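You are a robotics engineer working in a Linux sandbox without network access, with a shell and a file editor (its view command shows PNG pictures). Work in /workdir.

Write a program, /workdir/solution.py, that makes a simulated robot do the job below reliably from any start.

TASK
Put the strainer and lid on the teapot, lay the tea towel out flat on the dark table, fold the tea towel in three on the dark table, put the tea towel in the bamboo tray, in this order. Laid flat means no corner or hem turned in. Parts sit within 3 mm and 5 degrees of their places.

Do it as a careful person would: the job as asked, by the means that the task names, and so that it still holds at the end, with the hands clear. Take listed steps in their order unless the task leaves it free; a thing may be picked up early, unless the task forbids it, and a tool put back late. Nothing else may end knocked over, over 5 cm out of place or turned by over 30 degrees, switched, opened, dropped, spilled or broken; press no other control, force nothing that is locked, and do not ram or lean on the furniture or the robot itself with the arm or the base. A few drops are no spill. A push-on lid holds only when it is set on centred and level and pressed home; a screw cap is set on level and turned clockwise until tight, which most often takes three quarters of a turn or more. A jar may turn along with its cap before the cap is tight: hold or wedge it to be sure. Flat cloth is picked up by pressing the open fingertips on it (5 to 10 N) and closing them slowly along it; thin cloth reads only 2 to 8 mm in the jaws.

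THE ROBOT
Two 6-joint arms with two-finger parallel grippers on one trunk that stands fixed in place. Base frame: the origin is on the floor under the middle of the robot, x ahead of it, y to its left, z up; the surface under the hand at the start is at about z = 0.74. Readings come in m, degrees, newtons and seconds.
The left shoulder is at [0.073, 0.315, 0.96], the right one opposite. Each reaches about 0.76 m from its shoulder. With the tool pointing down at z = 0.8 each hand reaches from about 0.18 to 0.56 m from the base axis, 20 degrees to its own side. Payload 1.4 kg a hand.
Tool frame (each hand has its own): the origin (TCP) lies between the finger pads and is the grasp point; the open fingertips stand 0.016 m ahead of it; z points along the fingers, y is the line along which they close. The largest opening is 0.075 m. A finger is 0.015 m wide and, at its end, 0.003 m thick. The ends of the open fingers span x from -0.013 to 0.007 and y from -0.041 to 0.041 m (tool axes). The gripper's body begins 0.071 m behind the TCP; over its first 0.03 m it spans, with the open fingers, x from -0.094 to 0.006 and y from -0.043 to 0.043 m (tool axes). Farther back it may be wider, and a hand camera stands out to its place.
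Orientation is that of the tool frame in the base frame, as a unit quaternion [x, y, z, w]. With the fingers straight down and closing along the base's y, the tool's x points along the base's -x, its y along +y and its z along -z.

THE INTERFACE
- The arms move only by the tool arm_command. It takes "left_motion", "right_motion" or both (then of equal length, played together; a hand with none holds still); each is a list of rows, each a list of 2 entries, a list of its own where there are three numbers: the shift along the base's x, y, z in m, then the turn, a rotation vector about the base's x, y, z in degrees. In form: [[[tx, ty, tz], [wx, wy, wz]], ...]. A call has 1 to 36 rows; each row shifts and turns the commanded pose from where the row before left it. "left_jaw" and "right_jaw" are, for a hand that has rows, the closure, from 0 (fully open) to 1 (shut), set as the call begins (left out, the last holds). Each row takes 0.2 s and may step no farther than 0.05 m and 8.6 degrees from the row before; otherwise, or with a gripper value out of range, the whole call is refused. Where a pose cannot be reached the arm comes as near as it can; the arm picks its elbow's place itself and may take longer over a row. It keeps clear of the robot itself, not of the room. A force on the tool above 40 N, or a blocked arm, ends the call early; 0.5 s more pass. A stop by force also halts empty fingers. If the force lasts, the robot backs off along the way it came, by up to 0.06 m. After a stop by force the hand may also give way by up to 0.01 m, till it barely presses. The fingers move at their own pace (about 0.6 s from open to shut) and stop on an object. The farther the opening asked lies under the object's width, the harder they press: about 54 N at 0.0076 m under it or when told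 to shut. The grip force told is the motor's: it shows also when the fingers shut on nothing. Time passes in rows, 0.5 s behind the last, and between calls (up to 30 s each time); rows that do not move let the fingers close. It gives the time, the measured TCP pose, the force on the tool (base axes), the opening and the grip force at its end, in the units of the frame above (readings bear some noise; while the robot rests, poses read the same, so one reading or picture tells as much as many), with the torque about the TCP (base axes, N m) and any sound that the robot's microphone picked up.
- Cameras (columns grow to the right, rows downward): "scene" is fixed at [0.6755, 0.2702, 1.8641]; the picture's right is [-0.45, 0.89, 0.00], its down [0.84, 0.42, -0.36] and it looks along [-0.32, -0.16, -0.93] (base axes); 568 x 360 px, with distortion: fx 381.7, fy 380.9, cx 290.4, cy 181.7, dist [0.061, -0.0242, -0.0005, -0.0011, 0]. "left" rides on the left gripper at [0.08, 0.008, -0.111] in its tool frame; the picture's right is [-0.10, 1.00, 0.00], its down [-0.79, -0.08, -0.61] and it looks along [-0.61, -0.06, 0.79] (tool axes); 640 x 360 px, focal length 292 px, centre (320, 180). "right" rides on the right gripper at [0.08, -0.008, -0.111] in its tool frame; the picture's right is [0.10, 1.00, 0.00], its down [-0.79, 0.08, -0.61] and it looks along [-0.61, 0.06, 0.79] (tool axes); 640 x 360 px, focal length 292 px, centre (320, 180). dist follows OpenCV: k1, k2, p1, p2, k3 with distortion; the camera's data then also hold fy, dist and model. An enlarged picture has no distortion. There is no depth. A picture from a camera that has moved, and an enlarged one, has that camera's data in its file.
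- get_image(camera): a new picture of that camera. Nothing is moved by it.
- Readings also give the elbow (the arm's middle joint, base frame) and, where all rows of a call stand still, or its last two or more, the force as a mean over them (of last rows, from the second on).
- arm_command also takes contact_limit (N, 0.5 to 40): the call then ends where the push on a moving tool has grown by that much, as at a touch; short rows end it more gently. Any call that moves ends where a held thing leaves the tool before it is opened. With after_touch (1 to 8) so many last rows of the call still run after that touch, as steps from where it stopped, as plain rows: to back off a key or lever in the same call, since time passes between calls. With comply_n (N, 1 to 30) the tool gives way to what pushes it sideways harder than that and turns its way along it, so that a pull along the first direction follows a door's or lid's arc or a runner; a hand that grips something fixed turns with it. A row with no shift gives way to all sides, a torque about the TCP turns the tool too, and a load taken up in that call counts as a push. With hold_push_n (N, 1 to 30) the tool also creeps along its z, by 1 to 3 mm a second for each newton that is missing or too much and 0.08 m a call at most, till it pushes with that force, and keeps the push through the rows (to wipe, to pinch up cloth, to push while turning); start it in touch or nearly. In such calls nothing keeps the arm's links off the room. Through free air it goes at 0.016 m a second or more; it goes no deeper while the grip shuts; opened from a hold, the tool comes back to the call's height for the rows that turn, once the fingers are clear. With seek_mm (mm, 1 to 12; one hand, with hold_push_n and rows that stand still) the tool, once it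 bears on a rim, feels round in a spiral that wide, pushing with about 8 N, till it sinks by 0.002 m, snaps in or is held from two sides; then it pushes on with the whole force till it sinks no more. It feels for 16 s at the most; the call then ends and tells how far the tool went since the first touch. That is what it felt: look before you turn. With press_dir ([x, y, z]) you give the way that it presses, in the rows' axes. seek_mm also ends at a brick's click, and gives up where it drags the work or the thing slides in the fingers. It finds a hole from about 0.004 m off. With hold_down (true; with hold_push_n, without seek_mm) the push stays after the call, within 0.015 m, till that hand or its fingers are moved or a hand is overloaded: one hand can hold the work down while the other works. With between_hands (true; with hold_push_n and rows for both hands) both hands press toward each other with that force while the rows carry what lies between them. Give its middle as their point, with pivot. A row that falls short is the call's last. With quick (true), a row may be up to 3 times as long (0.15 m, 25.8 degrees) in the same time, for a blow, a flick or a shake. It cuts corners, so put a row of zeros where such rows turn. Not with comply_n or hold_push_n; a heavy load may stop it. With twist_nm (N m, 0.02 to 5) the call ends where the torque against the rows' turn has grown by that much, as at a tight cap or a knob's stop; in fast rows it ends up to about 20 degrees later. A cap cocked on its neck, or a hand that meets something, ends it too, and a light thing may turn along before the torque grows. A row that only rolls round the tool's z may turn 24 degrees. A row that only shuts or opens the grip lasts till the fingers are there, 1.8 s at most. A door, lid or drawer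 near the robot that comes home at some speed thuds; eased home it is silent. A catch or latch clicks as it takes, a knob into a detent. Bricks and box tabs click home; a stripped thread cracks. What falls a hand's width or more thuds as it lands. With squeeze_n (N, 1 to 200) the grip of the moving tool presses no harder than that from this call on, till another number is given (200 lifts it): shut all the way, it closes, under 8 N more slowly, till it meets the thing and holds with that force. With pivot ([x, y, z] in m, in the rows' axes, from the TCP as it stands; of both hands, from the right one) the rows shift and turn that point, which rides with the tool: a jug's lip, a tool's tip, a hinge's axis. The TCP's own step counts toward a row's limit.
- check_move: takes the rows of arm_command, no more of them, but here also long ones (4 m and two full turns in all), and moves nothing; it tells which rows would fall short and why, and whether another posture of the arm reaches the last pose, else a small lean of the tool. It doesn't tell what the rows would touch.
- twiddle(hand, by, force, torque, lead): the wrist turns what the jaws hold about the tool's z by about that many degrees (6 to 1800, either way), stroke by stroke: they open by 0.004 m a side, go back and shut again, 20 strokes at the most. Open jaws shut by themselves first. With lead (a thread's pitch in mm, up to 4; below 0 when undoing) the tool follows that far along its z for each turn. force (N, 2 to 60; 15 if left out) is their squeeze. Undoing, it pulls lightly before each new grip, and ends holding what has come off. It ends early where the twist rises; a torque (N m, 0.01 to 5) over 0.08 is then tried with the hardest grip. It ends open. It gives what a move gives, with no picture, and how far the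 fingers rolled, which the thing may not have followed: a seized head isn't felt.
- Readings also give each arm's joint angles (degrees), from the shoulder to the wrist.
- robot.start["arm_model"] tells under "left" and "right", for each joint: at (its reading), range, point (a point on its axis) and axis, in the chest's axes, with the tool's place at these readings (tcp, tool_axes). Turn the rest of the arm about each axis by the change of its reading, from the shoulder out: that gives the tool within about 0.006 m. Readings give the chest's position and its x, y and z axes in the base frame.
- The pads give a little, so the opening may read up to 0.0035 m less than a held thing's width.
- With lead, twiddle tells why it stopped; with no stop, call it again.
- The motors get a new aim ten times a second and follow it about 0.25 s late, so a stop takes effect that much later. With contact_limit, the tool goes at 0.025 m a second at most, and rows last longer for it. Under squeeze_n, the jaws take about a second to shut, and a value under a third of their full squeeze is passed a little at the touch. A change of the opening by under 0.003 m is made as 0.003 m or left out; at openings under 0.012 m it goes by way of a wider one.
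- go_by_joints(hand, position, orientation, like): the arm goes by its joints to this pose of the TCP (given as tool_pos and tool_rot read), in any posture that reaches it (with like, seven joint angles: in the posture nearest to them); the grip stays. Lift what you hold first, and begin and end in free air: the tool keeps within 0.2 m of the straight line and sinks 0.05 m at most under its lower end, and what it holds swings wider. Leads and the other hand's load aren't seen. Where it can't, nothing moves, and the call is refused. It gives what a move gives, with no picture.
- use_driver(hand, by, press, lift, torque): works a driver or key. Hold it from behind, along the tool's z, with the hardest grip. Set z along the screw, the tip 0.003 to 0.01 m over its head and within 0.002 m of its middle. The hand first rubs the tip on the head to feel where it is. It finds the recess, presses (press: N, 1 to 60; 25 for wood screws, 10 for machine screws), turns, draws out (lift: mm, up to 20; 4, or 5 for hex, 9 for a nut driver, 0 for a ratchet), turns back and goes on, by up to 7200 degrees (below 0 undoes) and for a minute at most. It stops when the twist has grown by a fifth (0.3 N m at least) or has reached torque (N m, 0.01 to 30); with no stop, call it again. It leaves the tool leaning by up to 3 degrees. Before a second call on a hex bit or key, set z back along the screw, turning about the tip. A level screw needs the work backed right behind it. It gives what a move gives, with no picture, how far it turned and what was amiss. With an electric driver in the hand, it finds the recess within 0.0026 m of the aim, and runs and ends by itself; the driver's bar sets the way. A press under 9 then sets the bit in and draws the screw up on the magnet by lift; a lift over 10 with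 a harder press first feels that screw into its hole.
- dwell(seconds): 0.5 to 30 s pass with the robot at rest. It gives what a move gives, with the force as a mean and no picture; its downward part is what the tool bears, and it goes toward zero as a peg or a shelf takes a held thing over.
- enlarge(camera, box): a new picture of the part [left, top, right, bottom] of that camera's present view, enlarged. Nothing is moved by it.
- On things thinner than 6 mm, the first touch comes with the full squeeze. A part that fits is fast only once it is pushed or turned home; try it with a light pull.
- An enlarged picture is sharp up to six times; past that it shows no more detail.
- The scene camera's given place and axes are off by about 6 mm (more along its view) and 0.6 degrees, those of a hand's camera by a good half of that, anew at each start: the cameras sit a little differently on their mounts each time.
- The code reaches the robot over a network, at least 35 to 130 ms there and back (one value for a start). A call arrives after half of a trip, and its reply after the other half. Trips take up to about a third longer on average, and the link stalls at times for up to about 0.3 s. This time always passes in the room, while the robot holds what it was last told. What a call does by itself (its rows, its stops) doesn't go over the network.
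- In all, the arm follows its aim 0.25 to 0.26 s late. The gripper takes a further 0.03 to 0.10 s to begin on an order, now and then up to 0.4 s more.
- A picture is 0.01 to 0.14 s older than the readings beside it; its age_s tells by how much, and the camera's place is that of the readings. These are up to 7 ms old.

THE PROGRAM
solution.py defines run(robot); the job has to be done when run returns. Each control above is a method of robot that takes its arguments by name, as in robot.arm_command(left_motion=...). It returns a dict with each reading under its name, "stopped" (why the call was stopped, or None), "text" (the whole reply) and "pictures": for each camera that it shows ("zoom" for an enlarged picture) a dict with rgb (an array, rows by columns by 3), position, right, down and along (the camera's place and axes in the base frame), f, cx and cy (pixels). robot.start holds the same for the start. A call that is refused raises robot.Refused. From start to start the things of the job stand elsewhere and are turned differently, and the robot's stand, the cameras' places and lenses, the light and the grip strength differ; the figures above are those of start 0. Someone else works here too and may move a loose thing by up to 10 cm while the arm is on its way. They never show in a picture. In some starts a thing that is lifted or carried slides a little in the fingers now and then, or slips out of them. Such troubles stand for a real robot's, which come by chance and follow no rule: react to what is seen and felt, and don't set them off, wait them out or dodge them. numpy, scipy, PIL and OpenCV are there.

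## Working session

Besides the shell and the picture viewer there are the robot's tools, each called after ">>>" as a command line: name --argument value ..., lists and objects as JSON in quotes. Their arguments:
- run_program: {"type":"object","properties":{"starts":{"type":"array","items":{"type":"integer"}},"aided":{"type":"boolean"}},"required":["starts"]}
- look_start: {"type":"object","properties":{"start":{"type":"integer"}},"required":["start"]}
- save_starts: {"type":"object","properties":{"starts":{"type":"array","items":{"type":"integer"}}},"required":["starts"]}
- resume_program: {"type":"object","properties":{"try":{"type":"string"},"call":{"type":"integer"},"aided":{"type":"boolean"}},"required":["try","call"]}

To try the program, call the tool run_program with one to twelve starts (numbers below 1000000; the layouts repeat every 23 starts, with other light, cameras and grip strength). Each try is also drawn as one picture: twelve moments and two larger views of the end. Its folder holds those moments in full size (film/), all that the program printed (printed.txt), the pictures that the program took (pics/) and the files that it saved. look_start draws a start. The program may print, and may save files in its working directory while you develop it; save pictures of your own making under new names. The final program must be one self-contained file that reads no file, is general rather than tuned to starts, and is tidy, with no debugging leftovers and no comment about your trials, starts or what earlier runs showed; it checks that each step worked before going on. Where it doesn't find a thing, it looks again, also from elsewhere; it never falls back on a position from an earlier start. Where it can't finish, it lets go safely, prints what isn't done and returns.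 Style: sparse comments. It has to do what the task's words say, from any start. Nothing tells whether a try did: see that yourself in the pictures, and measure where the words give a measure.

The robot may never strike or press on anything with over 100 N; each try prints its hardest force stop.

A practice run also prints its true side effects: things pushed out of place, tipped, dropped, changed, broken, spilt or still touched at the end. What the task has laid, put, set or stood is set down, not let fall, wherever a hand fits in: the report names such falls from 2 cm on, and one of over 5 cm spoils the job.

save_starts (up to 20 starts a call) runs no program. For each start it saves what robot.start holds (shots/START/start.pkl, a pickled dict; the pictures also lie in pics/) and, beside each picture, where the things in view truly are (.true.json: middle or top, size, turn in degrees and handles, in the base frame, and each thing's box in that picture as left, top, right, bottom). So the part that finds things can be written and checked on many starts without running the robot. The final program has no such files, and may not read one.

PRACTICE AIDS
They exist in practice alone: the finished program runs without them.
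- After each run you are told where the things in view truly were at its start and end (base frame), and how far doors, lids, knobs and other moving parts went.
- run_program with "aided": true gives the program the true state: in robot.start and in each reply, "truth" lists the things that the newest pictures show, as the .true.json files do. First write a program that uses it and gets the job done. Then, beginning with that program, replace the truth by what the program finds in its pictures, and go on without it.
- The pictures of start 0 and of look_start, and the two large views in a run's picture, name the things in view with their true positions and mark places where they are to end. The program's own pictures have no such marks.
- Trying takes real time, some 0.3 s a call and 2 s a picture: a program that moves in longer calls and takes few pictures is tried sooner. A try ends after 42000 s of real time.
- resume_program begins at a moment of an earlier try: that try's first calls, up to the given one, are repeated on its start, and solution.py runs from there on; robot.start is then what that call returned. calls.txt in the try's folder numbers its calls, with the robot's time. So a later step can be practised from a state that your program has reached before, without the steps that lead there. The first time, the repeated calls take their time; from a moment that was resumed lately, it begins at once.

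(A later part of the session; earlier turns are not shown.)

```bash
cd /workdir && cat src/c_rig.py src/d_room.py
```

```text
class Rig:
    """The robot, with hand poses and hand pictures in the scene camera's frame."""

    FINGERTIPS = np.array([[0.0055, -0.0404, TIP], [0.0055, 0.0404, TIP]])

    def __init__(self, robot):
        self.robot = robot
        self.state = robot.start
        chest = np.array(robot.start["chest position"])
        self.arms = {h: Arm(robot.start["arm_model"][h], chest) for h in HANDS}
        self.drift = {h: Drift(self.arms[h]) for h in HANDS}
        self.mount = {h: np.zeros(3) for h in HANDS}
        self.scene = View(robot.start["pictures"]["scene"])
        self.ground = Ground()
        self.aim = {h: self.reading(h) for h in HANDS}

    def call(self, name, **args):
        reply = getattr(self.robot, name)(**args)
        if "left_tool_pos" in reply:
            self.state = reply
        return reply

    def reading(self, hand):
        return np.array(self.state[hand + "_tool_pos"]), Rotation.from_quat(self.state[hand + "_tool_rot"]).as_matrix()

    def pose(self, hand):
        pos, rot = self.reading(hand)
        error = self.drift[hand].predict(pos, rot)[0]
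        return pos + error[3:] / 1000, turn(error[:3]) @ rot

    def pos(self, hand):
        return self.pose(hand)[0]

    def tip(self, hand):
        pos, rot = self.pose(hand)
        return pos + TIP * rot[:, 2]

    def rot(self, hand):
        return self.pose(hand)[1]

    def as_read(self, hand, pos, rot):
        error = self.drift[hand].predict(pos, rot)[0]
        return pos - error[3:] / 1000, turn(-error[:3]) @ rot

    def force(self, hand):
        return np.array(self.state.get(hand + "_mean force") or self.state[hand + "_wrist_force"])

    def width(self, hand):
        return self.state[hand + "_gripper_width"]

    def picture(self, camera, box=None):
        if box is None:
            view = View(self.call("get_image", camera=camera)["pictures"][camera])
        else:
            view = View(self.call("enlarge", camera=camera, box=[int(round(b)) for b in box])["pictures"]["zoom"])
        if camera in HANDS:
            view.pos = view.pos + self.reading(camera)[1] @ self.mount[camera]
        return view

    def placed(self, hand, view):
        pos, rot = self.reading(hand)
        return view.moved(self.drift[hand].predict(pos, rot)[0], pos)

    def look(self, camera, box=None):
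        view = self.picture(camera, box)
        return self.placed(camera, view) if camera in HANDS else view

    def close_up(self, camera, points, whole=None):
        """An enlarged picture that just holds the given points."""
        whole = whole or self.scene
        px = whole.pixel(points).reshape(-1, 2)
        size = np.array(whole.rgb.shape[1::-1])
        half = size / 2 * np.clip((np.ptp(px, axis=0) / size).max(), 1 / 6, 1)
        middle = np.clip((px.min(0) + px.max(0)) / 2, half, size - half)
        return self.look(camera, np.r_[middle - half, middle + half])

    def learn(self, hand, view, pos, rot):
        mean, spread = self.drift[hand].predict(pos, rot)
        found = self.ground.locate(view, pos, mean, spread * 2)
        if found:
            self.drift[hand].add(pos, rot, *found[:2])
        return found

    def sight(self, hand):
        """A hand picture that also refines where the hand is."""
        view = self.picture(hand)
        self.learn(hand, view, *self.reading(hand))
        return self.placed(hand, view)

    def fit_mount(self, hand, shots):
        tips = fingertips([view for view, _, _ in shots])
        if tips is None:
            return False
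        view, pos, rot = shots[0]

        def residual(shift):
            return np.r_[(view.pixel(pos + (self.FINGERTIPS - shift / 1000) @ rot.T) - tips).ravel(), shift / 4]

        fit = optimize.least_squares(residual, np.zeros(3))
        if abs(fit.fun).max() > 3:
            return False
        self.mount[hand] = self.mount[hand] + fit.x / 1000
        for view, _, rot in shots:
            view.pos = view.pos + rot @ fit.x / 1000
        return True

    def settle(self, hands=HANDS):
        """For hands at rest in free air: the next move starts from where they have got to."""
        self.aim.update({h: self.reading(h) for h in hands})

    def send(self, rows, jaws=None, **options):
        """Plays rows of any number; returns why they were stopped, if they were."""
        count = len(next(iter(rows.values())))
        for first in range(0, count, 36):
            args = {h + "_motion": [[np.round(t, 5).tolist(), np.round(w, 3).tolist()]
                                    for t, w in r[first:first + 36]] for h, r in rows.items()}
            args.update({h + "_jaw": float(j) for h, j in (jaws or {}).items()})
            stopped = self.call("arm_command", **args, **options)["stopped"]
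            if stopped:
                self.settle(rows)
                return stopped
            for h, r in rows.items():
                for t, w in r[first:first + 36]:
                    self.aim[h] = self.aim[h][0] + t, turn(w) @ self.aim[h][1]
        return None

    def move(self, paths, step=0.048, swing=8.4, jaws=None, **options):
        """Takes each hand through its poses (position, rotation), the hands in step."""
        keys = {h: [self.aim[h]] + [self.as_read(h, *pose) for pose in path] for h, path in paths.items()}
        places = {h: np.array([pos for pos, _ in k]) for h, k in keys.items()}
        turns = {h: Rotation.from_matrix([rot for _, rot in k]) for h, k in keys.items()}
        legs = np.max([np.maximum(norm(np.diff(places[h], axis=0)) / step,
                                  np.degrees((turns[h][1:] * turns[h][:-1].inv()).magnitude()) / swing) for h in keys], 0)
        clock = np.r_[0, np.cumsum(legs + 1e-6)]
        ticks = np.linspace(0, clock[-1], int(np.ceil(clock[-1])) + 1)
        rows = {}
        for h in keys:
            spots = np.stack([np.interp(ticks, clock, c) for c in places[h].T], 1)
            rots = Slerp(clock, turns[h])(ticks)
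            rows[h] = list(zip(np.diff(spots, axis=0), (rots[1:] * rots[:-1].inv()).as_rotvec(degrees=True)))
        return self.send(rows, jaws, **options)

    def shift(self, shifts, step=0.02, **options):
        n = max(1, int(np.ceil(max(norm(by) for by in shifts.values()) / step)))
        return self.send({h: [(np.array(by) / n, np.zeros(3))] * n for h, by in shifts.items()}, **options)

    def jaws(self, closure, rows=1, **options):
        return self.send({h: [(np.zeros(3), np.zeros(3))] * rows for h in closure}, closure, **options)

    def polar(self, hand, angle, radius, z, lean=0.0):
        """A pose by its bearing (outward is positive) and distance from the arm's foot."""
        yaw = angle if hand == "left" else -angle
        return at(self.arms[hand].base + radius * heading(yaw), z), tool(yaw, lean)

    def park(self, hands=HANDS):
        return self.move({h: [self.polar(h, 65, 0.26, 1.0)] for h in hands})

    def calibrate(self):
        """Finds each hand camera's place from its fingertips, and each hand's from the table's grain."""
        for x in (0.35, 0.6):
            for y in (-0.35, 0.0, 0.35):
                self.ground.add(self.close_up("scene", Grid([x - 0.14, y - 0.18], [x + 0.28, y + 0.36], 0.02).points()[:15, :19]))
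        shots = {h: [] for h in HANDS}
        for angle, radius, z in ((10, 0.3, 0.97), (-10, 0.36, 0.93), (-25, 0.42, 0.9)):
            self.move({h: [self.polar(h, angle, radius, z)] for h in HANDS}, jaws=dict.fromkeys(HANDS, 0))
            for h in HANDS:
                shots[h].append((self.picture(h), *self.reading(h)))
        for h in HANDS:
            self.fit_mount(h, shots[h])
            for shot in shots[h]:
                self.learn(h, *shot)


class Room:
    """What stands on the table, as the scene camera shows it."""

    RIM = TABLE + 0.022
    POT_TOP = TABLE + 0.076

    def __init__(self):
        self.near = self.far = self.ends = None
        self.tray = self.pot = None
        self.pot_axis = np.array([1.0, 0.0])
        self.parts = {}

    def survey(self, view):
        grid = Grid([0.0, -1.0], [1.1, 1.0], 0.002)
        colours = Colours(view.rgb)

        def parts(mask, z, least):
            flat = view.sample(mask.astype(np.float32), grid.points(z)) > 0.5
            return blobs(flat, least / grid.cell ** 2)

        for top in parts(morph(colours.wood | colours.bamboo, cv2.MORPH_OPEN, 2), TABLE, 0.15)[:1]:
            xs = grid.low[0] + grid.cell * np.nonzero(top.sum(1) * grid.cell > 0.15)[0]
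            ys = grid.low[1] + grid.cell * np.nonzero(top.sum(0) * grid.cell > 0.1)[0]
            self.near, self.far, self.ends = xs[0], max(xs[-1], xs[0] + 0.5), ys[[0, -1]]
        if self.near is None:
            return
        for tray in parts(morph(colours.bamboo, cv2.MORPH_CLOSE, 2), self.RIM - 0.006, 0.05)[:1]:
            middle, size, angle = cv2.minAreaRect(grid.place(np.argwhere(tray)).astype(np.float32))
            axis = heading(angle if size[0] > size[1] else angle + 90)
            self.tray = np.array(middle), axis * np.sign(axis[0]), np.array([max(size), min(size)]) / 2
        green = morph(colours.green, cv2.MORPH_CLOSE, 1)
        for blob in parts(green, TABLE + 0.045, 0.001):
            blob = ndimage.binary_fill_holes(morph(blob, cv2.MORPH_CLOSE, 4))
            depth = cv2.distanceTransform(blob.astype(np.uint8), cv2.DIST_L2, 5) * grid.cell
            middle = grid.place(np.argwhere(depth > 0.85 * depth.max()).mean(0))
            if self.on_table(middle) < 0:
                continue
            if 0.04 < depth.max() < 0.065:
                spread = grid.place(np.argwhere(blob)) - middle
                self.pot, self.pot_axis = middle, np.linalg.eigh(spread.T @ spread)[1][:, 1]

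    def on_table(self, p):
        """Level distance inward from the table's nearest edge."""
        return np.min([p[..., 0] - self.near, self.far - p[..., 0], p[..., 1] - self.ends[0], self.ends[1] - p[..., 1]], 0)

    def off_tray(self, p):
        """Level distance from the tray's rim, below zero inside it."""
        middle, axis, half = self.tray
        d = abs((p[..., :2] - middle) @ np.array([axis, left_of(axis)]).T) - half
        return norm(np.maximum(d, 0)) + np.minimum(d.max(-1), 0)

    def solids(self):
        """Upright cylinders (middle, radius, top) round the tea things."""
        pot = [(self.pot, 0.053, self.POT_TOP + 0.005), (self.pot, 0.032, self.POT_TOP + 0.04)]
        pot += [(self.pot + s * self.pot_axis * 0.072, 0.025, self.POT_TOP) for s in (1, -1)]
        return pot + [(p[:2], 0.033, p[2]) for p in self.parts.values()]

    def off_things(self, p):
        return np.min([norm(p[..., :2] - middle) - radius for middle, radius, _ in self.solids()], 0)

    def clearance(self, p, solids=None):
        """Distance of points from the table, the wall behind it, the robot's stand and the things."""
        x, y, z = np.moveaxis(p, -1, 0)
        columns = [(norm(p[..., :2] - middle) - radius, top) for middle, radius, top in solids or self.solids()]
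        columns += [(abs(self.off_tray(p) + 0.003) - 0.003, self.RIM), (np.maximum(x - 0.13, abs(y) - 0.4), 0.92)]
        gaps = [np.hypot(np.maximum(d, 0), np.maximum(z - top, 0)) + np.minimum(np.maximum(d, z - top), 0)
                for d, top in columns]
        return np.min(gaps + [z - TABLE, self.far - x], 0)


class Planner:
    """Chooses how a hand is turned along a path of its fingertips."""

    BODY = np.array([[x, y, -0.082, 0.012] for x in (-0.085, -0.044, -0.003) for y in (-0.04, 0.04)]
                    + [[-0.02, y, -0.035, 0.012] for y in (-0.025, 0.025)]
                    + [[-0.044, 0, z, 0.04] for z in (-0.125, -0.175)]
                    + [[0.085, 0, -0.115, 0.025], [0.035, 0, -0.13, 0.015]])
    TRANSIT = 0.93

    def __init__(self, rig, room):
        self.rig, self.room = rig, room
        self.angles = np.array([(yaw, lean) for yaw in range(-180, 180, 5) for lean in (-36, -24, -12, 0, 10, 20, 30, 38)])
        self.level = np.array([tool(yaw, lean) for yaw, lean in self.angles])
        tilts = [turn(tilt * at(heading(side - 90), 0)) for tilt in range(10, 100, 10)
                 for side in (0, 25, -25, 50, -50, 90, -90, 135, -135, 180)]
        spins = [turn([0, 0, s * spin]) for spin in (0, 15, 30, 45, 65, 90, 120, 150) for s in (1, -1)][1:]
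        self.changes = np.array([tilt @ spin for tilt in [np.eye(3)] + tilts for spin in spins])

    def strain(self, hand, tip, rots, solids=None):
        """Joint angles, and a cost: zero with room to spare, over one where limits or things are in the way."""
        arm = self.rig.arms[hand]
        pos = tip - TIP * rots[..., 2]
        error = self.rig.drift[hand].predict(tip, tool(bearing(tip[:2] - arm.base), 20))[0]
        q, margin = arm.margin(pos - error[3:] / 1000, turn(-error[:3]) @ rots)
        body = pos[..., None, :] + self.BODY[:, :3] @ np.swapaxes(rots, -1, -2)
        gap = (self.room.clearance(body, solids) - self.BODY[:, 3]).min(-1)
        return q, over(-margin, -9, 7) + over(-gap, -0.018, 0.012)

    def balls(self, hand, tip, rots):
        """Spheres (x, y, z, radius) that fill the hand and the forearm."""
        pos = tip - TIP * rots[..., 2]
        places = self.rig.arms[hand].solve(pos, rots)[2]
        arm = np.stack([places[:, 2], (places[:, 2] + places[:, 3]) / 2, places[:, 3], places[:, 4]], 1)
        centres = np.concatenate([pos[:, None] + self.BODY[:, :3] @ np.swapaxes(rots, -1, -2), arm], 1)
        return centres, np.r_[self.BODY[:, 3], [0.05] * 4]

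    def grips(self, spots, slack=30.0):
        """Turns for pinches at (place, closing direction), clear of things and of each other; and their cost."""
        angles, rots = self.angles, self.level
        choices = []
        for hand, (spot, closing) in spots.items():
            askew = abs(wrap(2 * (angles[:, 0] + 90 - bearing(closing)))) / 2
            (q, low), (_, high) = (self.strain(hand, at(spot, z), rots) for z in (TABLE, TABLE + 0.06))
            cost = (askew / slack) ** 2 + (angles[:, 1] / 45) ** 2 + (q[:, 5] / 200) ** 2 + 2 * (low + high)
            keep = np.argsort(cost)[:90]
            choices.append((cost[keep], rots[keep], self.balls(hand, at(spot, TABLE), rots[keep])))
        cost = choices[0][0]
        if len(choices) == 2:
            (a, ra), (b, rb) = choices[0][2], choices[1][2]
            gap = (norm(a[:, None, :, None] - b[:, None]) - ra[:, None] - rb).min((2, 3))
            cost = cost[:, None] + choices[1][0] + over(-gap, -0.05, 0.02)
        best = np.unravel_index(cost.argmin(), cost.shape)
        return {hand: choice[1][k] for hand, choice, k in zip(spots, choices, best)}, cost.min()

    def route(self, hand, tips, wishes, end=None):
        """Poses through the tips that work the wrist little and keep near the wished turns."""
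        best, joints, back = np.zeros(1), self.rig.arms[hand].solve(*self.rig.reading(hand))[0][None], []
        for k, (tip, wish) in enumerate(zip(tips, wishes)):
            outward = turn([0, 0, bearing(tip[:2] - self.rig.arms[hand].base)])
            rots = end[None] if end is not None and k == len(tips) - 1 else outward @ self.changes @ outward.T @ wish
            q, cost = self.strain(hand, tip, rots)
            cost = 4 * cost + 0.5 * (3 - np.einsum("nij,ij->n", rots, wish))
            keep = np.argsort(cost)[:500]
            total = best[:, None] + (((joints[:, None] - q[keep]) / 45) ** 2).sum(-1) + cost[keep]
            best, joints = total.min(0), q[keep]
            back.append((rots[keep], total.argmin(0)))
        path, k = [], best.argmin()
        for tip, (rots, previous) in zip(tips[::-1], back[::-1]):
            path.append((tip - TIP * rots[k][:, 2], rots[k]))
            k = previous[k]
        return path[::-1]

    def paths(self, tips, ends, exact=False):
        """Poses that take the fingertips through their points while the hands turn toward the given ends."""
        tips = {h: np.r_[[self.rig.tip(h)], points] for h, points in tips.items()}
        legs = np.max([norm(np.diff(points, axis=0)) for points in tips.values()], 0)
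        knots = np.concatenate([k + np.arange(1, n + 1) / n for k, n in enumerate(np.ceil(legs / 0.09 + 1e-6))])
        share = np.interp(knots, range(len(legs) + 1), np.r_[0, np.cumsum(legs + 1e-6)])
        paths = {}
        for h, points in tips.items():
            points = np.stack([np.interp(knots, range(len(points)), c) for c in points.T], 1)
            start = self.rig.rot(h)
            change = turn_of(ends[h] @ start.T)
            wishes = [turn(change * s) @ start for s in share / share[-1]]
            paths[h] = self.route(h, points, wishes, ends[h] if exact else None)
        return paths

    def follow(self, tips, ends, exact=False, **options):
        return self.rig.move(self.paths(tips, ends, exact), **options)

    def travel(self, goals, **options):
        """Brings hands over the things on the table to poses given as (fingertips, turn)."""
        tips = {}
        for h, (tip, _) in goals.items():
            here = self.rig.tip(h)
            far = norm(tip[:2] - here[:2]) > 0.03
            tips[h] = [at(p, max(p[2], self.TRANSIT)) if far else p for p in (here, tip)] + [tip]
        stopped = self.follow(tips, {h: rot for h, (_, rot) in goals.items()}, exact=True, **options)
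        self.rig.settle(goals)
        return stopped

    def park(self, hands=HANDS):
        return self.travel({h: self.rig.polar(h, 60, 0.27, 0.97) for h in hands})
```

```bash
cd /workdir && cat src/f_towel.py
```

```text
Corner = collections.namedtuple("Corner", "tip inward trust flat")


class Shape:
    """The towel as seen from above: its outline, and the corners that stick out."""

    SIZE = 0.42, 0.29
    PERIOD, STRIPE = 0.0424, 0.0175

    def __init__(self, view, grid):
        self.grid = grid
        points = grid.points(TABLE + 0.003)
        colours = Colours(view.rgb, 0.6)
        blue = view.sample(morph(colours.blue, cv2.MORPH_OPEN, 1).astype(np.float32), points) > 0.5
        near = cv2.distanceTransform((~blue).astype(np.uint8), cv2.DIST_L2, 5) * grid.cell < 0.017
        pale = view.sample(white_or_blue(colours).astype(np.float32), points) > 0.5
        parts = blobs(morph(morph(near & pale, cv2.MORPH_OPEN, 1), cv2.MORPH_CLOSE, 2))
        self.mask = ndimage.binary_fill_holes(parts[0]) if parts else np.zeros(grid.shape, bool)
        self.area = self.mask.sum() * grid.cell ** 2
        if not parts:
            return
        warm = view.sample(colours.warm, points)
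        white, dark = np.percentile(warm[self.mask], [88, 6])
        self.dye = np.clip((white - warm) / (white - dark), 0, 1).astype(np.float32)
        contour = cv2.findContours(self.mask.astype(np.uint8), cv2.RETR_EXTERNAL, cv2.CHAIN_APPROX_NONE)[0][0]
        self.outline = grid.place(contour[:, 0, ::-1])
        self.hull = self.outline[cv2.convexHull(self.outline.astype(np.float32), returnPoints=False)[:, 0]]
        self.cells = grid.place(np.argwhere(self.mask))
        self.middle = self.cells.mean(0)

    def about(self, point, radius):
        return self.cells[norm(self.cells - point) < radius]

    def weave(self, t):
        return np.clip(0.5 + (self.STRIPE / 2 - abs(t % self.PERIOD - self.PERIOD / 2)) / 0.004, 0, 1) / 2

    def likeness(self, tip, inward):
        """How well a free corner of the woven pattern fits near a tip (0 to 1), with its place and bisector."""
        ab = Grid([-0.0051, -0.0051], [0.035, 0.035], 0.0026).points()[..., :2].reshape(-1, 2) + 0.0012
        inside = ab.min(1) > 0
        dye = self.weave(ab).sum(1)
        weight = np.exp(-norm(ab) / 0.02)
        cover = blur(self.mask, 0.7)

        def misfit(v):
            hems = heading(v[..., 2:4]) * v[..., 4:6, None]
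            p = v[..., None, :2] / 1000 + ab @ hems
            seen = self.grid.read(cover, p)
            wrong = np.where(inside, seen * (2 * (self.grid.read(self.dye, p) - dye)) ** 2 + (1 - seen) ** 2, seen ** 2)
            warp = ((v[..., 3] - v[..., 2] - 90) / 130) ** 2 + 0.5 * ((v[..., 4:6] - 1) ** 2).sum(-1)
            return np.minimum(wrong, 1) @ weight / weight.sum() + warp

        best = np.r_[tip * 1000, bearing(inward) - 45, bearing(inward) + 45, 1, 1]
        spread = np.array([3, 3, 18, 18, 0.08, 0.08])
        draw = np.random.default_rng(0)
        for _ in range(9):
            trials = best + draw.normal(size=(150, 6)) * spread
            elite = trials[np.argsort(misfit(trials))[:12]]
            best, spread = elite.mean(0), 0.5 * elite.std(0) + 0.45 * spread
        return 1 - float(misfit(best)), best[:2] / 1000, heading(best[2:4].mean())

    def share(self, radius):
        """For each point of the outline, the part of a disc about it that is cloth."""
        kernel = disc(int(radius / self.grid.cell)).astype(np.float32)
        return self.grid.read(cv2.filter2D(self.mask.astype(np.float32), -1, kernel / kernel.sum()), self.outline)

    def corners(self):
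        """Points that stick out, each with the way into the cloth and the chance that it is a true corner."""
        wide, close = self.share(0.016), self.share(0.006)
        found = []
        for k in np.argsort(wide):
            tip = self.outline[k]
            around = norm(self.outline - tip) < 0.008
            if wide[k] > 0.43 or wide[k] > wide[around].min() or any(norm(tip - c.tip) < 0.016 for c in found):
                continue
            inward = unit(self.about(tip, 0.03).mean(0) - tip)
            like, place, bisector = self.likeness(tip, inward)
            like -= 0.6 * max(0, close[around].min() - 0.36)
            white = 1 - np.clip(2 * self.grid.read(self.dye, self.about(tip, 0.008)).mean(), 0, 1)
            narrow = np.clip((0.3 - len(self.about(tip, 0.04)) * self.grid.cell ** 2 / (np.pi * 0.04 ** 2)) / 0.15, 0, 1)
            trust = max(np.clip((like - 0.78) / 0.18, 0, 1), 0.1 + (0.2 + 0.45 * white) * narrow)
            found.append(Corner(place, bisector, trust, True) if like > 0.9 else Corner(tip, inward, trust, False))
        return found

    def hemmed(self, a, b):
        """Whether one straight hem runs between two corners."""
        gaps = norm(np.linspace(a.tip, b.tip, 20)[:, None] - self.outline[::2]).min(1)
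        along = unit(b.tip - a.tip)
        square = all(abs(abs(c.inward @ along) - 0.7) < 0.2 for c in (a, b))
        return a.flat and b.flat and square and gaps.max() < 0.015

    def box(self):
        """The tightest rectangle round the cloth: middle, long axis, length and width."""
        middle, size, angle = cv2.minAreaRect(self.hull.astype(np.float32))
        axis = heading(angle if size[0] > size[1] else angle + 90)
        return np.array(middle), axis * np.sign(axis[0]), max(size), min(size)


class Towel:
    """Spreads, folds and stows the towel."""

    INSET = 0.015
    HOVER = TABLE + 0.12
    SIDE = {"left": 1, "right": -1}

    def __init__(self, rig, room, planner):
        self.rig, self.room, self.planner = rig, room, planner
        self.grips = {}
        self.luck = np.random.default_rng(1)

    def look(self):
        self.planner.park()
        whole = self.rig.look("scene")
        grid = Grid([0.05, -0.9], [0.95, 0.9], 0.004)
        blue = whole.sample(Colours(whole.rgb, 0.6).blue.astype(np.float32), grid.points()) > 0.5
        parts = blobs(morph(morph(blue, cv2.MORPH_CLOSE, 5), cv2.MORPH_OPEN, 2), 200)
        if not parts:
            return None
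        cells = grid.place(np.argwhere(morph(parts[0], cv2.MORPH_DILATE, 10)))
        self.view = self.rig.close_up("scene", np.c_[cells, np.full(len(cells), TABLE)], whole)
        shape = Shape(self.view, Grid(cells.min(0), cells.max(0), 0.001))
        return shape if shape.area > 0.005 else None

    def pinch(self, spots, opening=0.4, slack=30.0):
        """Pinches the cloth up at (place, closing direction) with each hand named."""
        rig = self.rig
        rots = self.planner.grips(spots, slack)[0]

        def poses(*heights):
            return {h: [(at(spots[h][0], z) - TIP * rot[:, 2], rot) for z in heights] for h, rot in rots.items()}

        self.planner.travel({h: (at(spots[h][0], self.HOVER), rots[h]) for h in spots}, jaws=opening if isinstance(opening, dict) else dict.fromkeys(spots, opening))
        for h in spots:
            rig.sight(h)
        rig.move(poses(TABLE + 0.03), step=0.04)
        rig.settle(spots)
        rig.move(poses(TABLE - 0.015), step=0.015)
        rig.jaws(dict.fromkeys(spots, 1), rows=2)
        self.grips = rots
        return self.holds()

    def holds(self):
        return all(self.rig.width(h) > 0.0008 for h in self.grips)

    def release(self):
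        hands, self.grips = list(self.grips), {}
        self.rig.jaws(dict.fromkeys(hands, 0.3), rows=1)
        self.rig.shift({h: 0.05 * UP for h in hands}, step=0.025)

    def stretch(self, most=0.39):
        """Draws the hands apart until the cloth is taut, eases off, and returns its span."""
        rig = self.rig
        rig.settle()
        while self.holds():
            line = rig.tip("left") - rig.tip("right")
            lag = (rig.aim["left"][0] - rig.aim["right"][0] - rig.reading("left")[0] + rig.reading("right")[0]) @ unit(line)
            if lag > 0.026:
                by = unit(line) * (lag - 0.008) / 2
                rig.shift({"left": -by, "right": by})
                rig.settle()
            if lag > 0.026 or norm(line) > most:
                return norm(rig.tip("left") - rig.tip("right"))
            rig.shift({"left": 0.018 * unit(line), "right": -0.018 * unit(line)})
        return None

    def reach(self, hand, spot, most=0.55):
        radius = norm(spot - self.rig.arms[hand].base)
        return (over(radius, most, 0.05) + over(radius, most - 0.2, 0.5) + over(-radius, -0.25, 0.06)
                + over(-spot[..., 0], -0.215, 0.025))

    def access(self, hand, spot):
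        """The cost of pinching or letting go at a place."""
        return (self.reach(hand, spot) + over(-self.room.off_things(spot), -0.07, 0.04)
                + over(-abs(self.room.off_tray(spot)), -0.03, 0.025) + over(-self.room.on_table(spot), -0.02, 0.012))

    def plot(self, hands, span, length, width, drag, border, extra):
        """Where to lay hanging cloth: the hands' last places and the way in which it trails."""
        room = self.room
        x, y, angle = np.meshgrid(room.near + np.arange(0.025, 0.45, 0.02), np.arange(-0.6, 0.61, 0.02), np.arange(-180, 180, 15))
        middle, trail = np.c_[x.ravel(), y.ravel()], heading(angle.ravel())
        across = left_of(trail) * np.sign(trail[:, :1] + 1e-6)
        cost = over(-across[:, 1], -0.8, 0.3) * (len(hands) - 1)
        for h in hands:
            spot = middle + self.SIDE[h] * span / 2 * across
            cost = cost + self.access(h, spot) + self.reach(h, spot + trail * (length + drag), 0.68)
        cover = [(a, b) for a in np.linspace(0, length + drag, 7) for b in np.linspace(-width / 2, width / 2, 5)]
        cloth = middle[:, None] + np.array(cover) @ np.stack([trail, across], 1)
        cost = cost + over(-room.off_things(cloth).min(1), -0.045, 0.025) + over(-room.on_table(cloth).min(1), -border, 0.015)
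        cost = cost + extra(middle, trail, across, room.off_tray(cloth))
        k = cost.argmin()
        return {h: middle[k] + self.SIDE[h] * span / 2 * across[k] for h in hands}, trail[k]

    def turned(self, was, now):
        """The hands' turns that keep each pinch as it was made when the cloth's direction changes."""
        return {h: turn([0, 0, bearing(now[h]) - bearing(was[h])]) @ rot for h, rot in self.grips.items()}

    def lay(self, spots, trail, length, drag, ends):
        """Lowers hanging cloth on to the table while drawing it along, and lets go."""
        start = length + drag
        way = [(start - 0.08, length - 0.03), (drag + 0.07, 0.07), (0.03, 0.04), (0, 0.008)]
        self.planner.follow({h: [at(p + trail * start, TABLE + length + 0.03)] for h, p in spots.items()}, ends)
        self.rig.call("dwell", seconds=0.5)
        self.snap("hang")
        self.planner.follow({h: [at(p + trail * a, TABLE + z) for a, z in way] for h, p in spots.items()}, ends, step=0.04)
        self.release()

    def trail_out(self, hand, corner):
        """Hangs the towel by one corner and trails it out on the table."""
        other = HANDS[hand == "left"]

        def extra(middle, trail, across, tray):
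            end = middle + trail * 0.43
            return self.access(other, end) + 0.5 * (tray < 0).mean(1) + over(self.SIDE[hand] * trail[:, 1], -0.6, 0.3)

        spots, trail = self.plot([hand], 0, 0.43, 0.2, 0.05, 0.05, extra)
        ends = self.turned({hand: corner.inward}, {hand: trail})
        start = spots[hand] + trail * 0.48
        self.planner.follow({hand: [at(corner.tip, TABLE + 0.15), at((corner.tip + start) / 2, TABLE + 0.42)]}, ends)
        self.lay(spots, trail, 0.45, 0.03, ends)

    def spread_by(self, corners):
        """Hangs the towel between two corners and lays it down toward the robot."""
        was = {h: c.inward for h, c in corners.items()}
        hem = unit(corners["left"].tip - corners["right"].tip)
        apart = min(norm(corners["left"].tip - corners["right"].tip) - 0.04, 0.4)
        middle = np.array([0.45, np.clip((corners["left"].tip[1] + corners["right"].tip[1]) / 2, -0.1, 0.1)])
        ahead = {h: unit([0.6, -self.SIDE[h]]) for h in HANDS}
        self.planner.follow({h: [at(self.rig.tip(h), TABLE + 0.1), at(middle + [0, self.SIDE[h] * apart / 2], TABLE + 0.41)]
                             for h in HANDS}, self.turned(was, ahead))
        span = self.stretch()
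        print("    span", span, "apart", apart)
        if span is None:
            return self.put_down()
        if span > 0.385:
            kind, length, drag, border = "diagonal", 0.23, 0.13, 0.06
        elif span > 0.32:
            kind, length, drag, border = "long", 0.29, 0.08, 0.03
        else:
            kind, length, drag, border = "short", 0.37, 0.04, 0.02

        def extra(middle, trail, across, tray):
            cost = ((1 - trail[:, 0]) / 0.3)
            return cost + (1.5 * (tray < 0).mean(1) if kind == "diagonal" else over(-tray.min(1), -0.03, 0.02))

        spots, trail = self.plot(HANDS, span, length, span + 0.02, drag, border, extra)
        print("    plot", kind, spots, trail)
        into = {h: (kind != "diagonal") * trail - self.SIDE[h] * left_of(trail) for h in HANDS}
        self.lay(spots, trail, length, drag, self.turned(was, into))

    def put_down(self):
        """Lowers whatever is still held on to a free part of the table."""
        held = [h for h in self.grips if self.rig.width(h) > 0.0008]
        for h in set(self.grips) - set(held):
            del self.grips[h]
            self.rig.jaws({h: 0.3})
            self.planner.park([h])
        if held:
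            self.trail_out(held[0], Corner(self.rig.tip(held[0])[:2], self.grips[held[0]][:2, 0], 0, False))

    def spot(self, corner):
        return corner.tip + self.INSET * corner.inward, left_of(corner.inward)

    def choose(self, shape):
        """The corner, or the two, by which lifting the towel should open it most."""
        corners = shape.corners()
        options = [(0.2 * c.trust + 0.12 * norm(c.tip - shape.middle) / norm(shape.hull - shape.middle).max()
                    - 0.15 * self.access(h, self.spot(c)[0]), {h: c}) for c in corners for h in HANDS]
        for a, b in itertools.permutations(corners, 2):
            apart = norm(a.tip - b.tip)
            if shape.area < 0.029 or apart < 0.17 or a.tip[1] < b.tip[1] - 0.05:
                continue
            if shape.hemmed(a, b):
                worth = 1.6 if apart < 0.33 else 1.2
            else:
                worth = np.interp(apart, [0.17, 0.24, 0.31, 0.37, 0.41], [0.6, 0.95, 0.95, 0.7, 0.6])
            options.append((worth * a.trust * b.trust - 0.15 * (self.access("left", self.spot(a)[0])
                                                                + self.access("right", self.spot(b)[0])), {"left": a, "right": b}))
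        options = sorted(options, key=lambda o: -o[0])[:6]
        rated = [worth - 0.1 * self.planner.grips({h: self.spot(c) for h, c in pick.items()})[1] + self.luck.normal(0, 0.01)
                 for worth, pick in options]
        return options[np.argmax(rated)][1]

    def is_flat(self, shape):
        _, _, length, width = shape.box()
        corners = [c for c in shape.corners() if c.flat]
        return (len(corners) == 4 and length > 0.365 and width > 0.287 and shape.area > 0.96 * length * width)

    def open_up(self, shape):
        pick = self.choose(shape)
        print("    pick", {h: (c.tip.round(3), round(c.trust, 2), c.flat) for h, c in pick.items()})
        self.note(pick)
        if not self.pinch({h: self.spot(c) for h, c in pick.items()}):
            print("    missed")
            return self.release()
        print("    widths", [self.rig.width(h) for h in pick])
        if len(pick) == 1:
            return self.trail_out(*next(iter(pick.items())))
        return self.spread_by(pick)
```

```bash
cd /workdir && cat exp/_dev.py exp/e7.py exp/e8.py dev.py sheet.py lg.sh t12.py t15.py
```

```text
import time as _time, json as _json
np.set_printoptions(precision=4, suppress=True, linewidth=200)
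_T0=_time.time()
import builtins as _b
def print(*a,**k):
    with open('log.txt','a') as f: _b.print(*a,**k,file=f)
def truth(rig, name, reply=None):
    for t in (reply or rig.state).get('truth',[]):
        if t['name']==name: return t
def rep(rig, tag, hands=HANDS):
    s=rig.state
    print(f"[{tag}] t={s['t']} real={_time.time()-_T0:.0f} stop={s['stopped']}", *[f"\n    {h}: p={rig.pos(h)} F={rig.force(h)} w={rig.width(h)} gf={s[h+'_gripper_force']} z={rig.rot(h)[:,2]}" for h in hands])
def tow(rig):
    r=rig.call('get_image',camera='scene'); t=truth(rig,'tea towel',r)
    print('    towel',t and (t['own_corners'],t['lies_open'],t['top_z']))
    return t
import pickle as _pk
_LOG=[]
def keep(rig, tag, view, **extra):
    _LOG.append(dict(tag=tag, view=dict(view.__dict__), state={k:v for k,v in rig.state.items() if k not in('pictures','text')}, **extra))
    return view
def dump(robot):
    _pk.dump(dict(log=_LOG, start={k:v for k,v in robot.start.items() if k!='pictures'}), open('log.pkl','wb'))
def rep(rig, tag, hands=HANDS):
    s=rig.state
    print(f"[{tag}] t={s['t']} real={_time.time()-_T0:.0f} {(s['stopped'] or '')[:70]}", *[f"| {h[0]}: {rig.pos(h).round(3)} F={rig.force(h).round(0)} w={rig.width(h)*1000:.1f} gf={s[h+'_gripper_force']}" for h in hands])
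def tow(rig, reply=None):
    r=reply or rig.call('get_image',camera='scene'); t=truth(rig,'tea towel',r)
    if t:
        c=np.array(t['own_corners'])
        print('    towel',t['own_corners'],'open',t['lies_open'],'top',t['top_z'],'sides',norm(c-np.roll(c,-1,0)).round(3),'diag',norm(c[:2]-c[2:]).round(3))
    return t
def best_tool(rig,h,p,close_dir,leans=(0,10,20,30,38)):
    best=None
    for yaw in range(-180,180,10):
        for lean in leans:
            R=tool(yaw,lean); m=min(rig.arms[h].margin(at(p,z)-TIP*R[:,2],R) for z in (0.72,0.80))
            dev=abs(wrap(2*(yaw+90-close_dir)))/2
            cost=dev/30+lean/30+max(0,8-m)
            if best is None or cost<best[0]: best=(cost,yaw,lean)
    return best[1:]
def checkpoint(rig, name, **extra):
    n=rig.calls
    d={k:v for k,v in rig.__dict__.items() if k not in ('robot','state')}
    ser=lambda o: ('obj',type(o).__name__,{k:ser(v) for k,v in o.__dict__.items()}) if type(o).__name__ in globals() and hasattr(o,'__dict__') and not isinstance(o,np.ndarray) else ({k:ser(v) for k,v in o.items()} if isinstance(o,dict) else ([ser(v) for v in o] if isinstance(o,list) else o))
    _pk.dump(ser(dict(rig=d,extra=extra)),open(f'ck_{name}.pkl','wb')); print('checkpoint',name,'call',n)
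def restore(robot, path):
    def de(o):
        if isinstance(o,tuple) and len(o)==3 and isinstance(o[0],str) and o[0]=='obj':
            c=globals()[o[1]]; x=c.__new__(c); x.__dict__.update({k:de(v) for k,v in o[2].items()}); return x
        if isinstance(o,dict): return {k:de(v) for k,v in o.items()}
        if isinstance(o,list): return [de(v) for v in o]
        return o
    d=de(_pk.load(open(path,'rb'))); rig=Rig.__new__(Rig); rig.__dict__.update(d['rig']); rig.robot=robot; rig.state=robot.start; rig.calls=0
    if 'left_tool_pos' not in rig.state: rig.call('dwell',seconds=0.5)
    return rig,d['extra']
_call=Rig.call
def _counted(self,name,**a):
    self.calls=getattr(self,'calls',0)+1
    t0=self.state['t']; r=_call(self,name,**a)
    if name=='arm_command':
        with open('moves.txt','a') as f:
            hs=[h for h in HANDS if h+'_motion' in a]
            _b.print(self.calls,f"n={len(a[hs[0]+'_motion'])} dt={r['t']-t0:.1f}",*[f"| {h[0]} tip={self.tip(h).round(3)} lag={((self.aim[h][0]+np.sum([x[0] for x in a[h+'_motion']],0)-self.reading(h)[0])*1000).round(0)} z={self.rot(h)[:,2].round(1)} F={self.force(h).round(0)} w={self.width(h)*1000:.1f}/{r[h+'_gripper_force']:.0f}" for h in hs],'STOP '+r['stopped'] if r['stopped'] else '',file=f)
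        with open('texts.txt','a') as f: _b.print(self.calls,r['text'],file=f)
    return r
Rig.call=_counted
def see(T,tag):
    s=T.look(); rig=T.rig
    r=rig.call('dwell',seconds=0.5) if False else rig.state
    t=truth(rig,'tea towel',rig.state)
    keep(rig,tag,T.view,truth=t)
    if s: print(tag,'area',round(s.area,4),'box',np.round(s.box()[2:],3),'call',rig.calls,'t',rig.state['t'],'real',round(_time.time()-_T0))
    if t: tow(rig,rig.state)
    return s
def _snap(T,tag):
    rig=T.rig
    p=np.mean([rig.tip(h) for h in T.grips],0)
    pts=np.array([[p[0]+a,p[1]+b,z] for a in(-.15,.15) for b in(-.22,.22) for z in(TABLE,p[2])])
    keep(rig,'~'+tag,rig.close_up('scene',pts)); rep(rig,tag,list(T.grips))
    if truth(rig,'tea towel'): tow(rig,rig.state)
def _note(T,pick): _LOG[-1]['pick']={h:tuple(c) for h,c in pick.items()}
Towel.snap=_snap; Towel.note=_note
def guarded(f):
    def run(robot):
        import traceback
        try: f(robot)
        except BaseException: print(traceback.format_exc())
        finally: dump(robot)
    return run
def setup(robot):
    rig=Rig(robot); room=Room(); P=Planner(rig,room); T=Towel(rig,room,P)
    rig.park(); room.survey(rig.look('scene')); print('room',room.near,room.tray,room.pot)
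    for n in ('tea strainer','teapot lid'):
        t=truth(rig,n,robot.start)
        if t: room.parts[n]=np.array(t['centre'][:2]+[t['foot_top_z'][1]])
    rig.calibrate()
    return rig,room,P,T
def resumed(robot,path):
    rig,x=restore(robot,'/workdir/runs/'+path) if not path.startswith('{') else None
    room=x['room']; P=Planner(rig,room); T=Towel(rig,room,P); return rig,room,P,T
@guarded
def run(robot):
    rig,room,P,T=setup(robot)
    for k in range(7):
        s=see(T,f's{k}'); checkpoint(rig,f's{k}',room=room)
        if s is None or k==6: break
        if T.is_flat(s) and abs(s.box()[1][0])>0.9: print('FLAT'); break
        T.open_up(s)
def near_corners(s):
    m,a,L,W=s.box(); cs=s.corners(); out={}
    for h,sg in zip(HANDS,(1,-1)):
        p=m-a*L/2+sg*left_of(a)*W/2
        c=min(cs,key=lambda c:norm(c.tip-p)); out[h]=c.tip
    return out,a
def relay(T,s,kind,motion,y0=0.02):
    rig,P=T.rig,T.planner
    C,a=near_corners(s); b=left_of(a); SG=T.SIDE
    if kind=='edge': spots={h:(C[h]+0.020*a-SG[h]*0.012*b,a) for h in HANDS}; op=0.6
    if kind=='straddle': spots={h:(C[h]+0.008*a-SG[h]*0.012*b,a) for h in HANDS}; op=0.45
    if kind=='tip': spots={h:(C[h]+0.012*unit(a-SG[h]*b),unit(a-SG[h]*b)) for h in HANDS}; op=0.5
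    if kind=='bis': spots={h:(C[h]+0.015*unit(a-SG[h]*b),left_of(unit(a-SG[h]*b))) for h in HANDS}; op=0.4
    _LOG[-1]['pick']={h:(spots[h][0],np.zeros(2)) for h in HANDS}
    ok=T.pinch(spots,op,10); print(kind,motion,'pinch',ok,[rig.width(h) for h in HANDS])
    rig.shift({h:[0,0,0.05] for h in HANDS})
    for h in HANDS: keep(rig,'~p',rig.look(h))
    if not T.holds(): return T.release()
    ends=T.turned({h:a for h in HANDS},{h:np.array([1.,0]) for h in HANDS})
    d=norm(spots['left'][0]-spots['right'][0])-0.01
    way=lambda pts,d:{h:[[x,y0+SG[h]*d/2,z] for x,z in pts] for h in HANDS}
    P.follow(way([(0.33,0.95),(0.42,1.19)],d),ends)
    d=T.stretch(0.5); print('span',d); T.snap('hang')
    for h in HANDS: keep(rig,'~h',rig.look(h))
    x1=T.room.near+0.03
    if motion=='slow':
        P.follow(way([(0.72,1.18)],d),ends); T.snap('far')
        P.follow(way([(0.64,1.11),(x1+0.1,0.81),(x1+0.03,0.78),(x1,0.748)],d),ends,step=0.04)
    else:
        P.follow(way([(0.38,1.18)],d),ends); rig.call('dwell',seconds=0.6)
        rig.move(P.paths(way([(0.70,1.17),(0.62,1.05),(x1+0.2,0.84)],d),ends),step=0.13,swing=25,quick=True); T.snap('flung')
        P.follow(way([(x1+0.03,0.78),(x1,0.748)],d),ends,step=0.04)
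    T.release()
@guarded
def run(robot):
    rig,room,P,T=resumed(robot,'010_start9/ck_s6.pkl')
    for k,(kind,motion) in enumerate([('edge','slow'),('straddle','fling'),('tip','slow'),('bis','fling'),(None,None)]):
        s=see(T,f's{k}'); checkpoint(rig,f's{k}',room=room)
        if kind: relay(T,s,kind,motion)
import glob,pickle,sys,json,time
for _p in sorted(glob.glob('/workdir/src/*.py')):
    exec(compile(open(_p).read(),_p,'exec'))
from mont import mont
np.set_printoptions(precision=4, suppress=True, linewidth=200)
def mkview(d):
    v=View.__new__(View); v.__dict__.update(d); return v
def load(run):
    L=pickle.load(open(f'/workdir/runs/{run}/log.pkl','rb'))
    for e in L['log']:
        if 'view' in e: e['v']=mkview(e['view'])
    return L
def pic(path):
    d=json.load(open(path[:-4]+'.json')); d['rgb']=cv2.imread(path)[...,::-1]; return View(d)
def bgr(im): return np.ascontiguousarray(im[...,::-1])
# python3 sheet.py RUNNO starts... : one row per start, ortho views (robot at bottom, +y left) with picks
from dev import *
import os
def ortho(e,off=None,cell=0.002,low=(0.15,-0.5),high=(0.77,0.25)):
    G=Grid(low,high,cell); im=bgr(e['v'].sample(e['v'].rgb,G.points(0.743))).copy()
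    ix=lambda p:tuple(int(round(a)) for a in G.index(p)[::-1])
    for h,c in e.get('pick',{}).items():
        cv2.circle(im,ix(c[0]+c[1]*0.015),int(0.014/cell),(0,0,255) if h=='right' else (0,255,0),2)
    return np.ascontiguousarray(im[::-1,::-1])
if __name__=='__main__':
    run=sys.argv[1]; rows=[]; W=int(os.environ.get('W',270)); pat=os.environ.get('P','')
    for s in sys.argv[2:]:
        ims=[]
        for e in load(f'{run}_start{s}')['log']:
            if e['tag'][0]=='~' or not e['tag'].startswith(pat): continue
            im=ortho(e,cell=0.75/W); t=e.get('truth')
            cv2.putText(im,f"{s} {e['tag']} {t['lies_open'] if t else ''}",(3,14),0,0.5,(0,255,255),1); ims.append(im)
        C=int(os.environ.get('C',7))
        for i in range(0,len(ims),C): rows.append(np.hstack((ims[i:i+C]+[0*ims[0]]*C)[:C]))
    cv2.imwrite('tmp/m.png',np.vstack(rows))
#!/bin/bash
sed -E 's/array//g; s/np.float(64|32)//g; s/([0-9]\.[0-9]{3})[0-9]+/\1/g; s/  +/ /g' "$@" | grep -v "^checkpoint"
# dry run with a fake robot: kinematic only, pictures from the start
from dev import *
import pickle
start=pickle.load(open('shots/0/start.pkl','rb'))
class Fake:
    def __init__(s): s.start=start; s.st=dict(start)
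    def arm_command(s,**a):
        st=dict(s.st)
        for h in HANDS:
            if h+'_motion' in a:
                p=np.array(st[h+'_tool_pos']); R=Rotation.from_quat(st[h+'_tool_rot']).as_matrix()
                assert 1<=len(a[h+'_motion'])<=36
                worst=99
                for t,w in a[h+'_motion']:
                    assert norm(t)<=.05 and norm(w)<=8.6,(t,w)
                    p=p+t; R=turn(w)@R; worst=min(worst,s.arms[h].margin(p,R)[1])
                print(h,len(a[h+'_motion']),p.round(3),R[:,2].round(2),'margin',round(worst,1))
                st[h+'_tool_pos']=p.tolist(); st[h+'_tool_rot']=Rotation.from_matrix(R).as_quat().tolist()
        st['stopped']=None; s.st=st; return st
    def get_image(s,camera): return dict(s.st,pictures=start['pictures'])
    def enlarge(s,camera,box): return dict(s.st,pictures={'zoom':start['pictures'][camera]})
    def dwell(s,seconds): return s.st
if __name__=='__main__':
    import builtins
    src=open('solution.py').read().replace("with open('log.txt','a') as f: _b.print(*a,**k,file=f)","_b.print(*a,**k)").replace("'log.pkl'","'tmp/log.pkl'").replace("f'ck_","f'tmp/ck_").replace("'moves.txt'","'tmp/moves.txt'").replace("'texts.txt'","'tmp/texts.txt'")
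    g={}; exec(compile(src,'solution.py','exec'),g)
    start['truth']=json.load(open('shots/0/pics/000_scene.true.json'))['things']; start['stopped']=None
    f=Fake(); f.arms={h:Arm(start['arm_model'][h],np.array(start['chest position'])) for h in HANDS}
    g['Rig'].learn=lambda *a,**k:None
    t=time.time(); g['run'](f); print(time.time()-t)
# dry run for resumed experiments: python3 t15.py RUN TAG
from t12 import *
import t12
run,tag=sys.argv[1:3]
L=load(run); e=[e for e in L['log'] if e['tag']==tag][0]; v=e['v']
p=dict(rgb=v.rgb,position=v.pos,right=v.rot[:,0],down=v.rot[:,1],along=v.rot[:,2],f=v.f[0],cx=v.c[0]+.5,cy=v.c[1]+.5)
start.update(e['state']); start['pictures']['scene']=p; start['arm_model']=L['start']['arm_model']
src=open('solution.py').read().replace("with open('log.txt','a') as f: _b.print(*a,**k,file=f)","_b.print(*a,**k)").replace("'log.pkl'","'tmp/log.pkl'").replace("f'ck_","f'tmp/ck_").replace("'moves.txt'","'tmp/moves.txt'").replace("'texts.txt'","'tmp/texts.txt'")
g={}; exec(compile(src,'solution.py','exec'),g)
start['text']=''
def ac(s,**a):
    st=dict(s.st); k=3 if a.get('quick') else 1
    for h in HANDS:
        if h+'_motion' in a:
            p=np.array(st[h+'_tool_pos']); R=Rotation.from_quat(st[h+'_tool_rot']).as_matrix(); worst=99
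            for t,w in a[h+'_motion']:
                assert norm(t)<=.05*k and norm(w)<=8.6*k,(t,w)
                p=p+t; R=turn(w)@R; worst=min(worst,s.arms[h].margin(p,R)[1])
            if worst<3 or k==3: print(h,len(a[h+'_motion']),p.round(3),R[:,2].round(2),'margin',round(worst,1))
            st[h+'_tool_pos']=p.tolist(); st[h+'_tool_rot']=Rotation.from_matrix(R).as_quat().tolist()
    s.st=st; return st
Fake.arm_command=ac
f=Fake(); f.arms={h:Arm(start['arm_model'][h],np.array([0,0,.96])) for h in HANDS}
g['Rig'].learn=lambda *a,**k:None
g['Towel'].stretch=lambda s,*a:norm(s.rig.tip('left')-s.rig.tip('right'))
g['run'](f)
```

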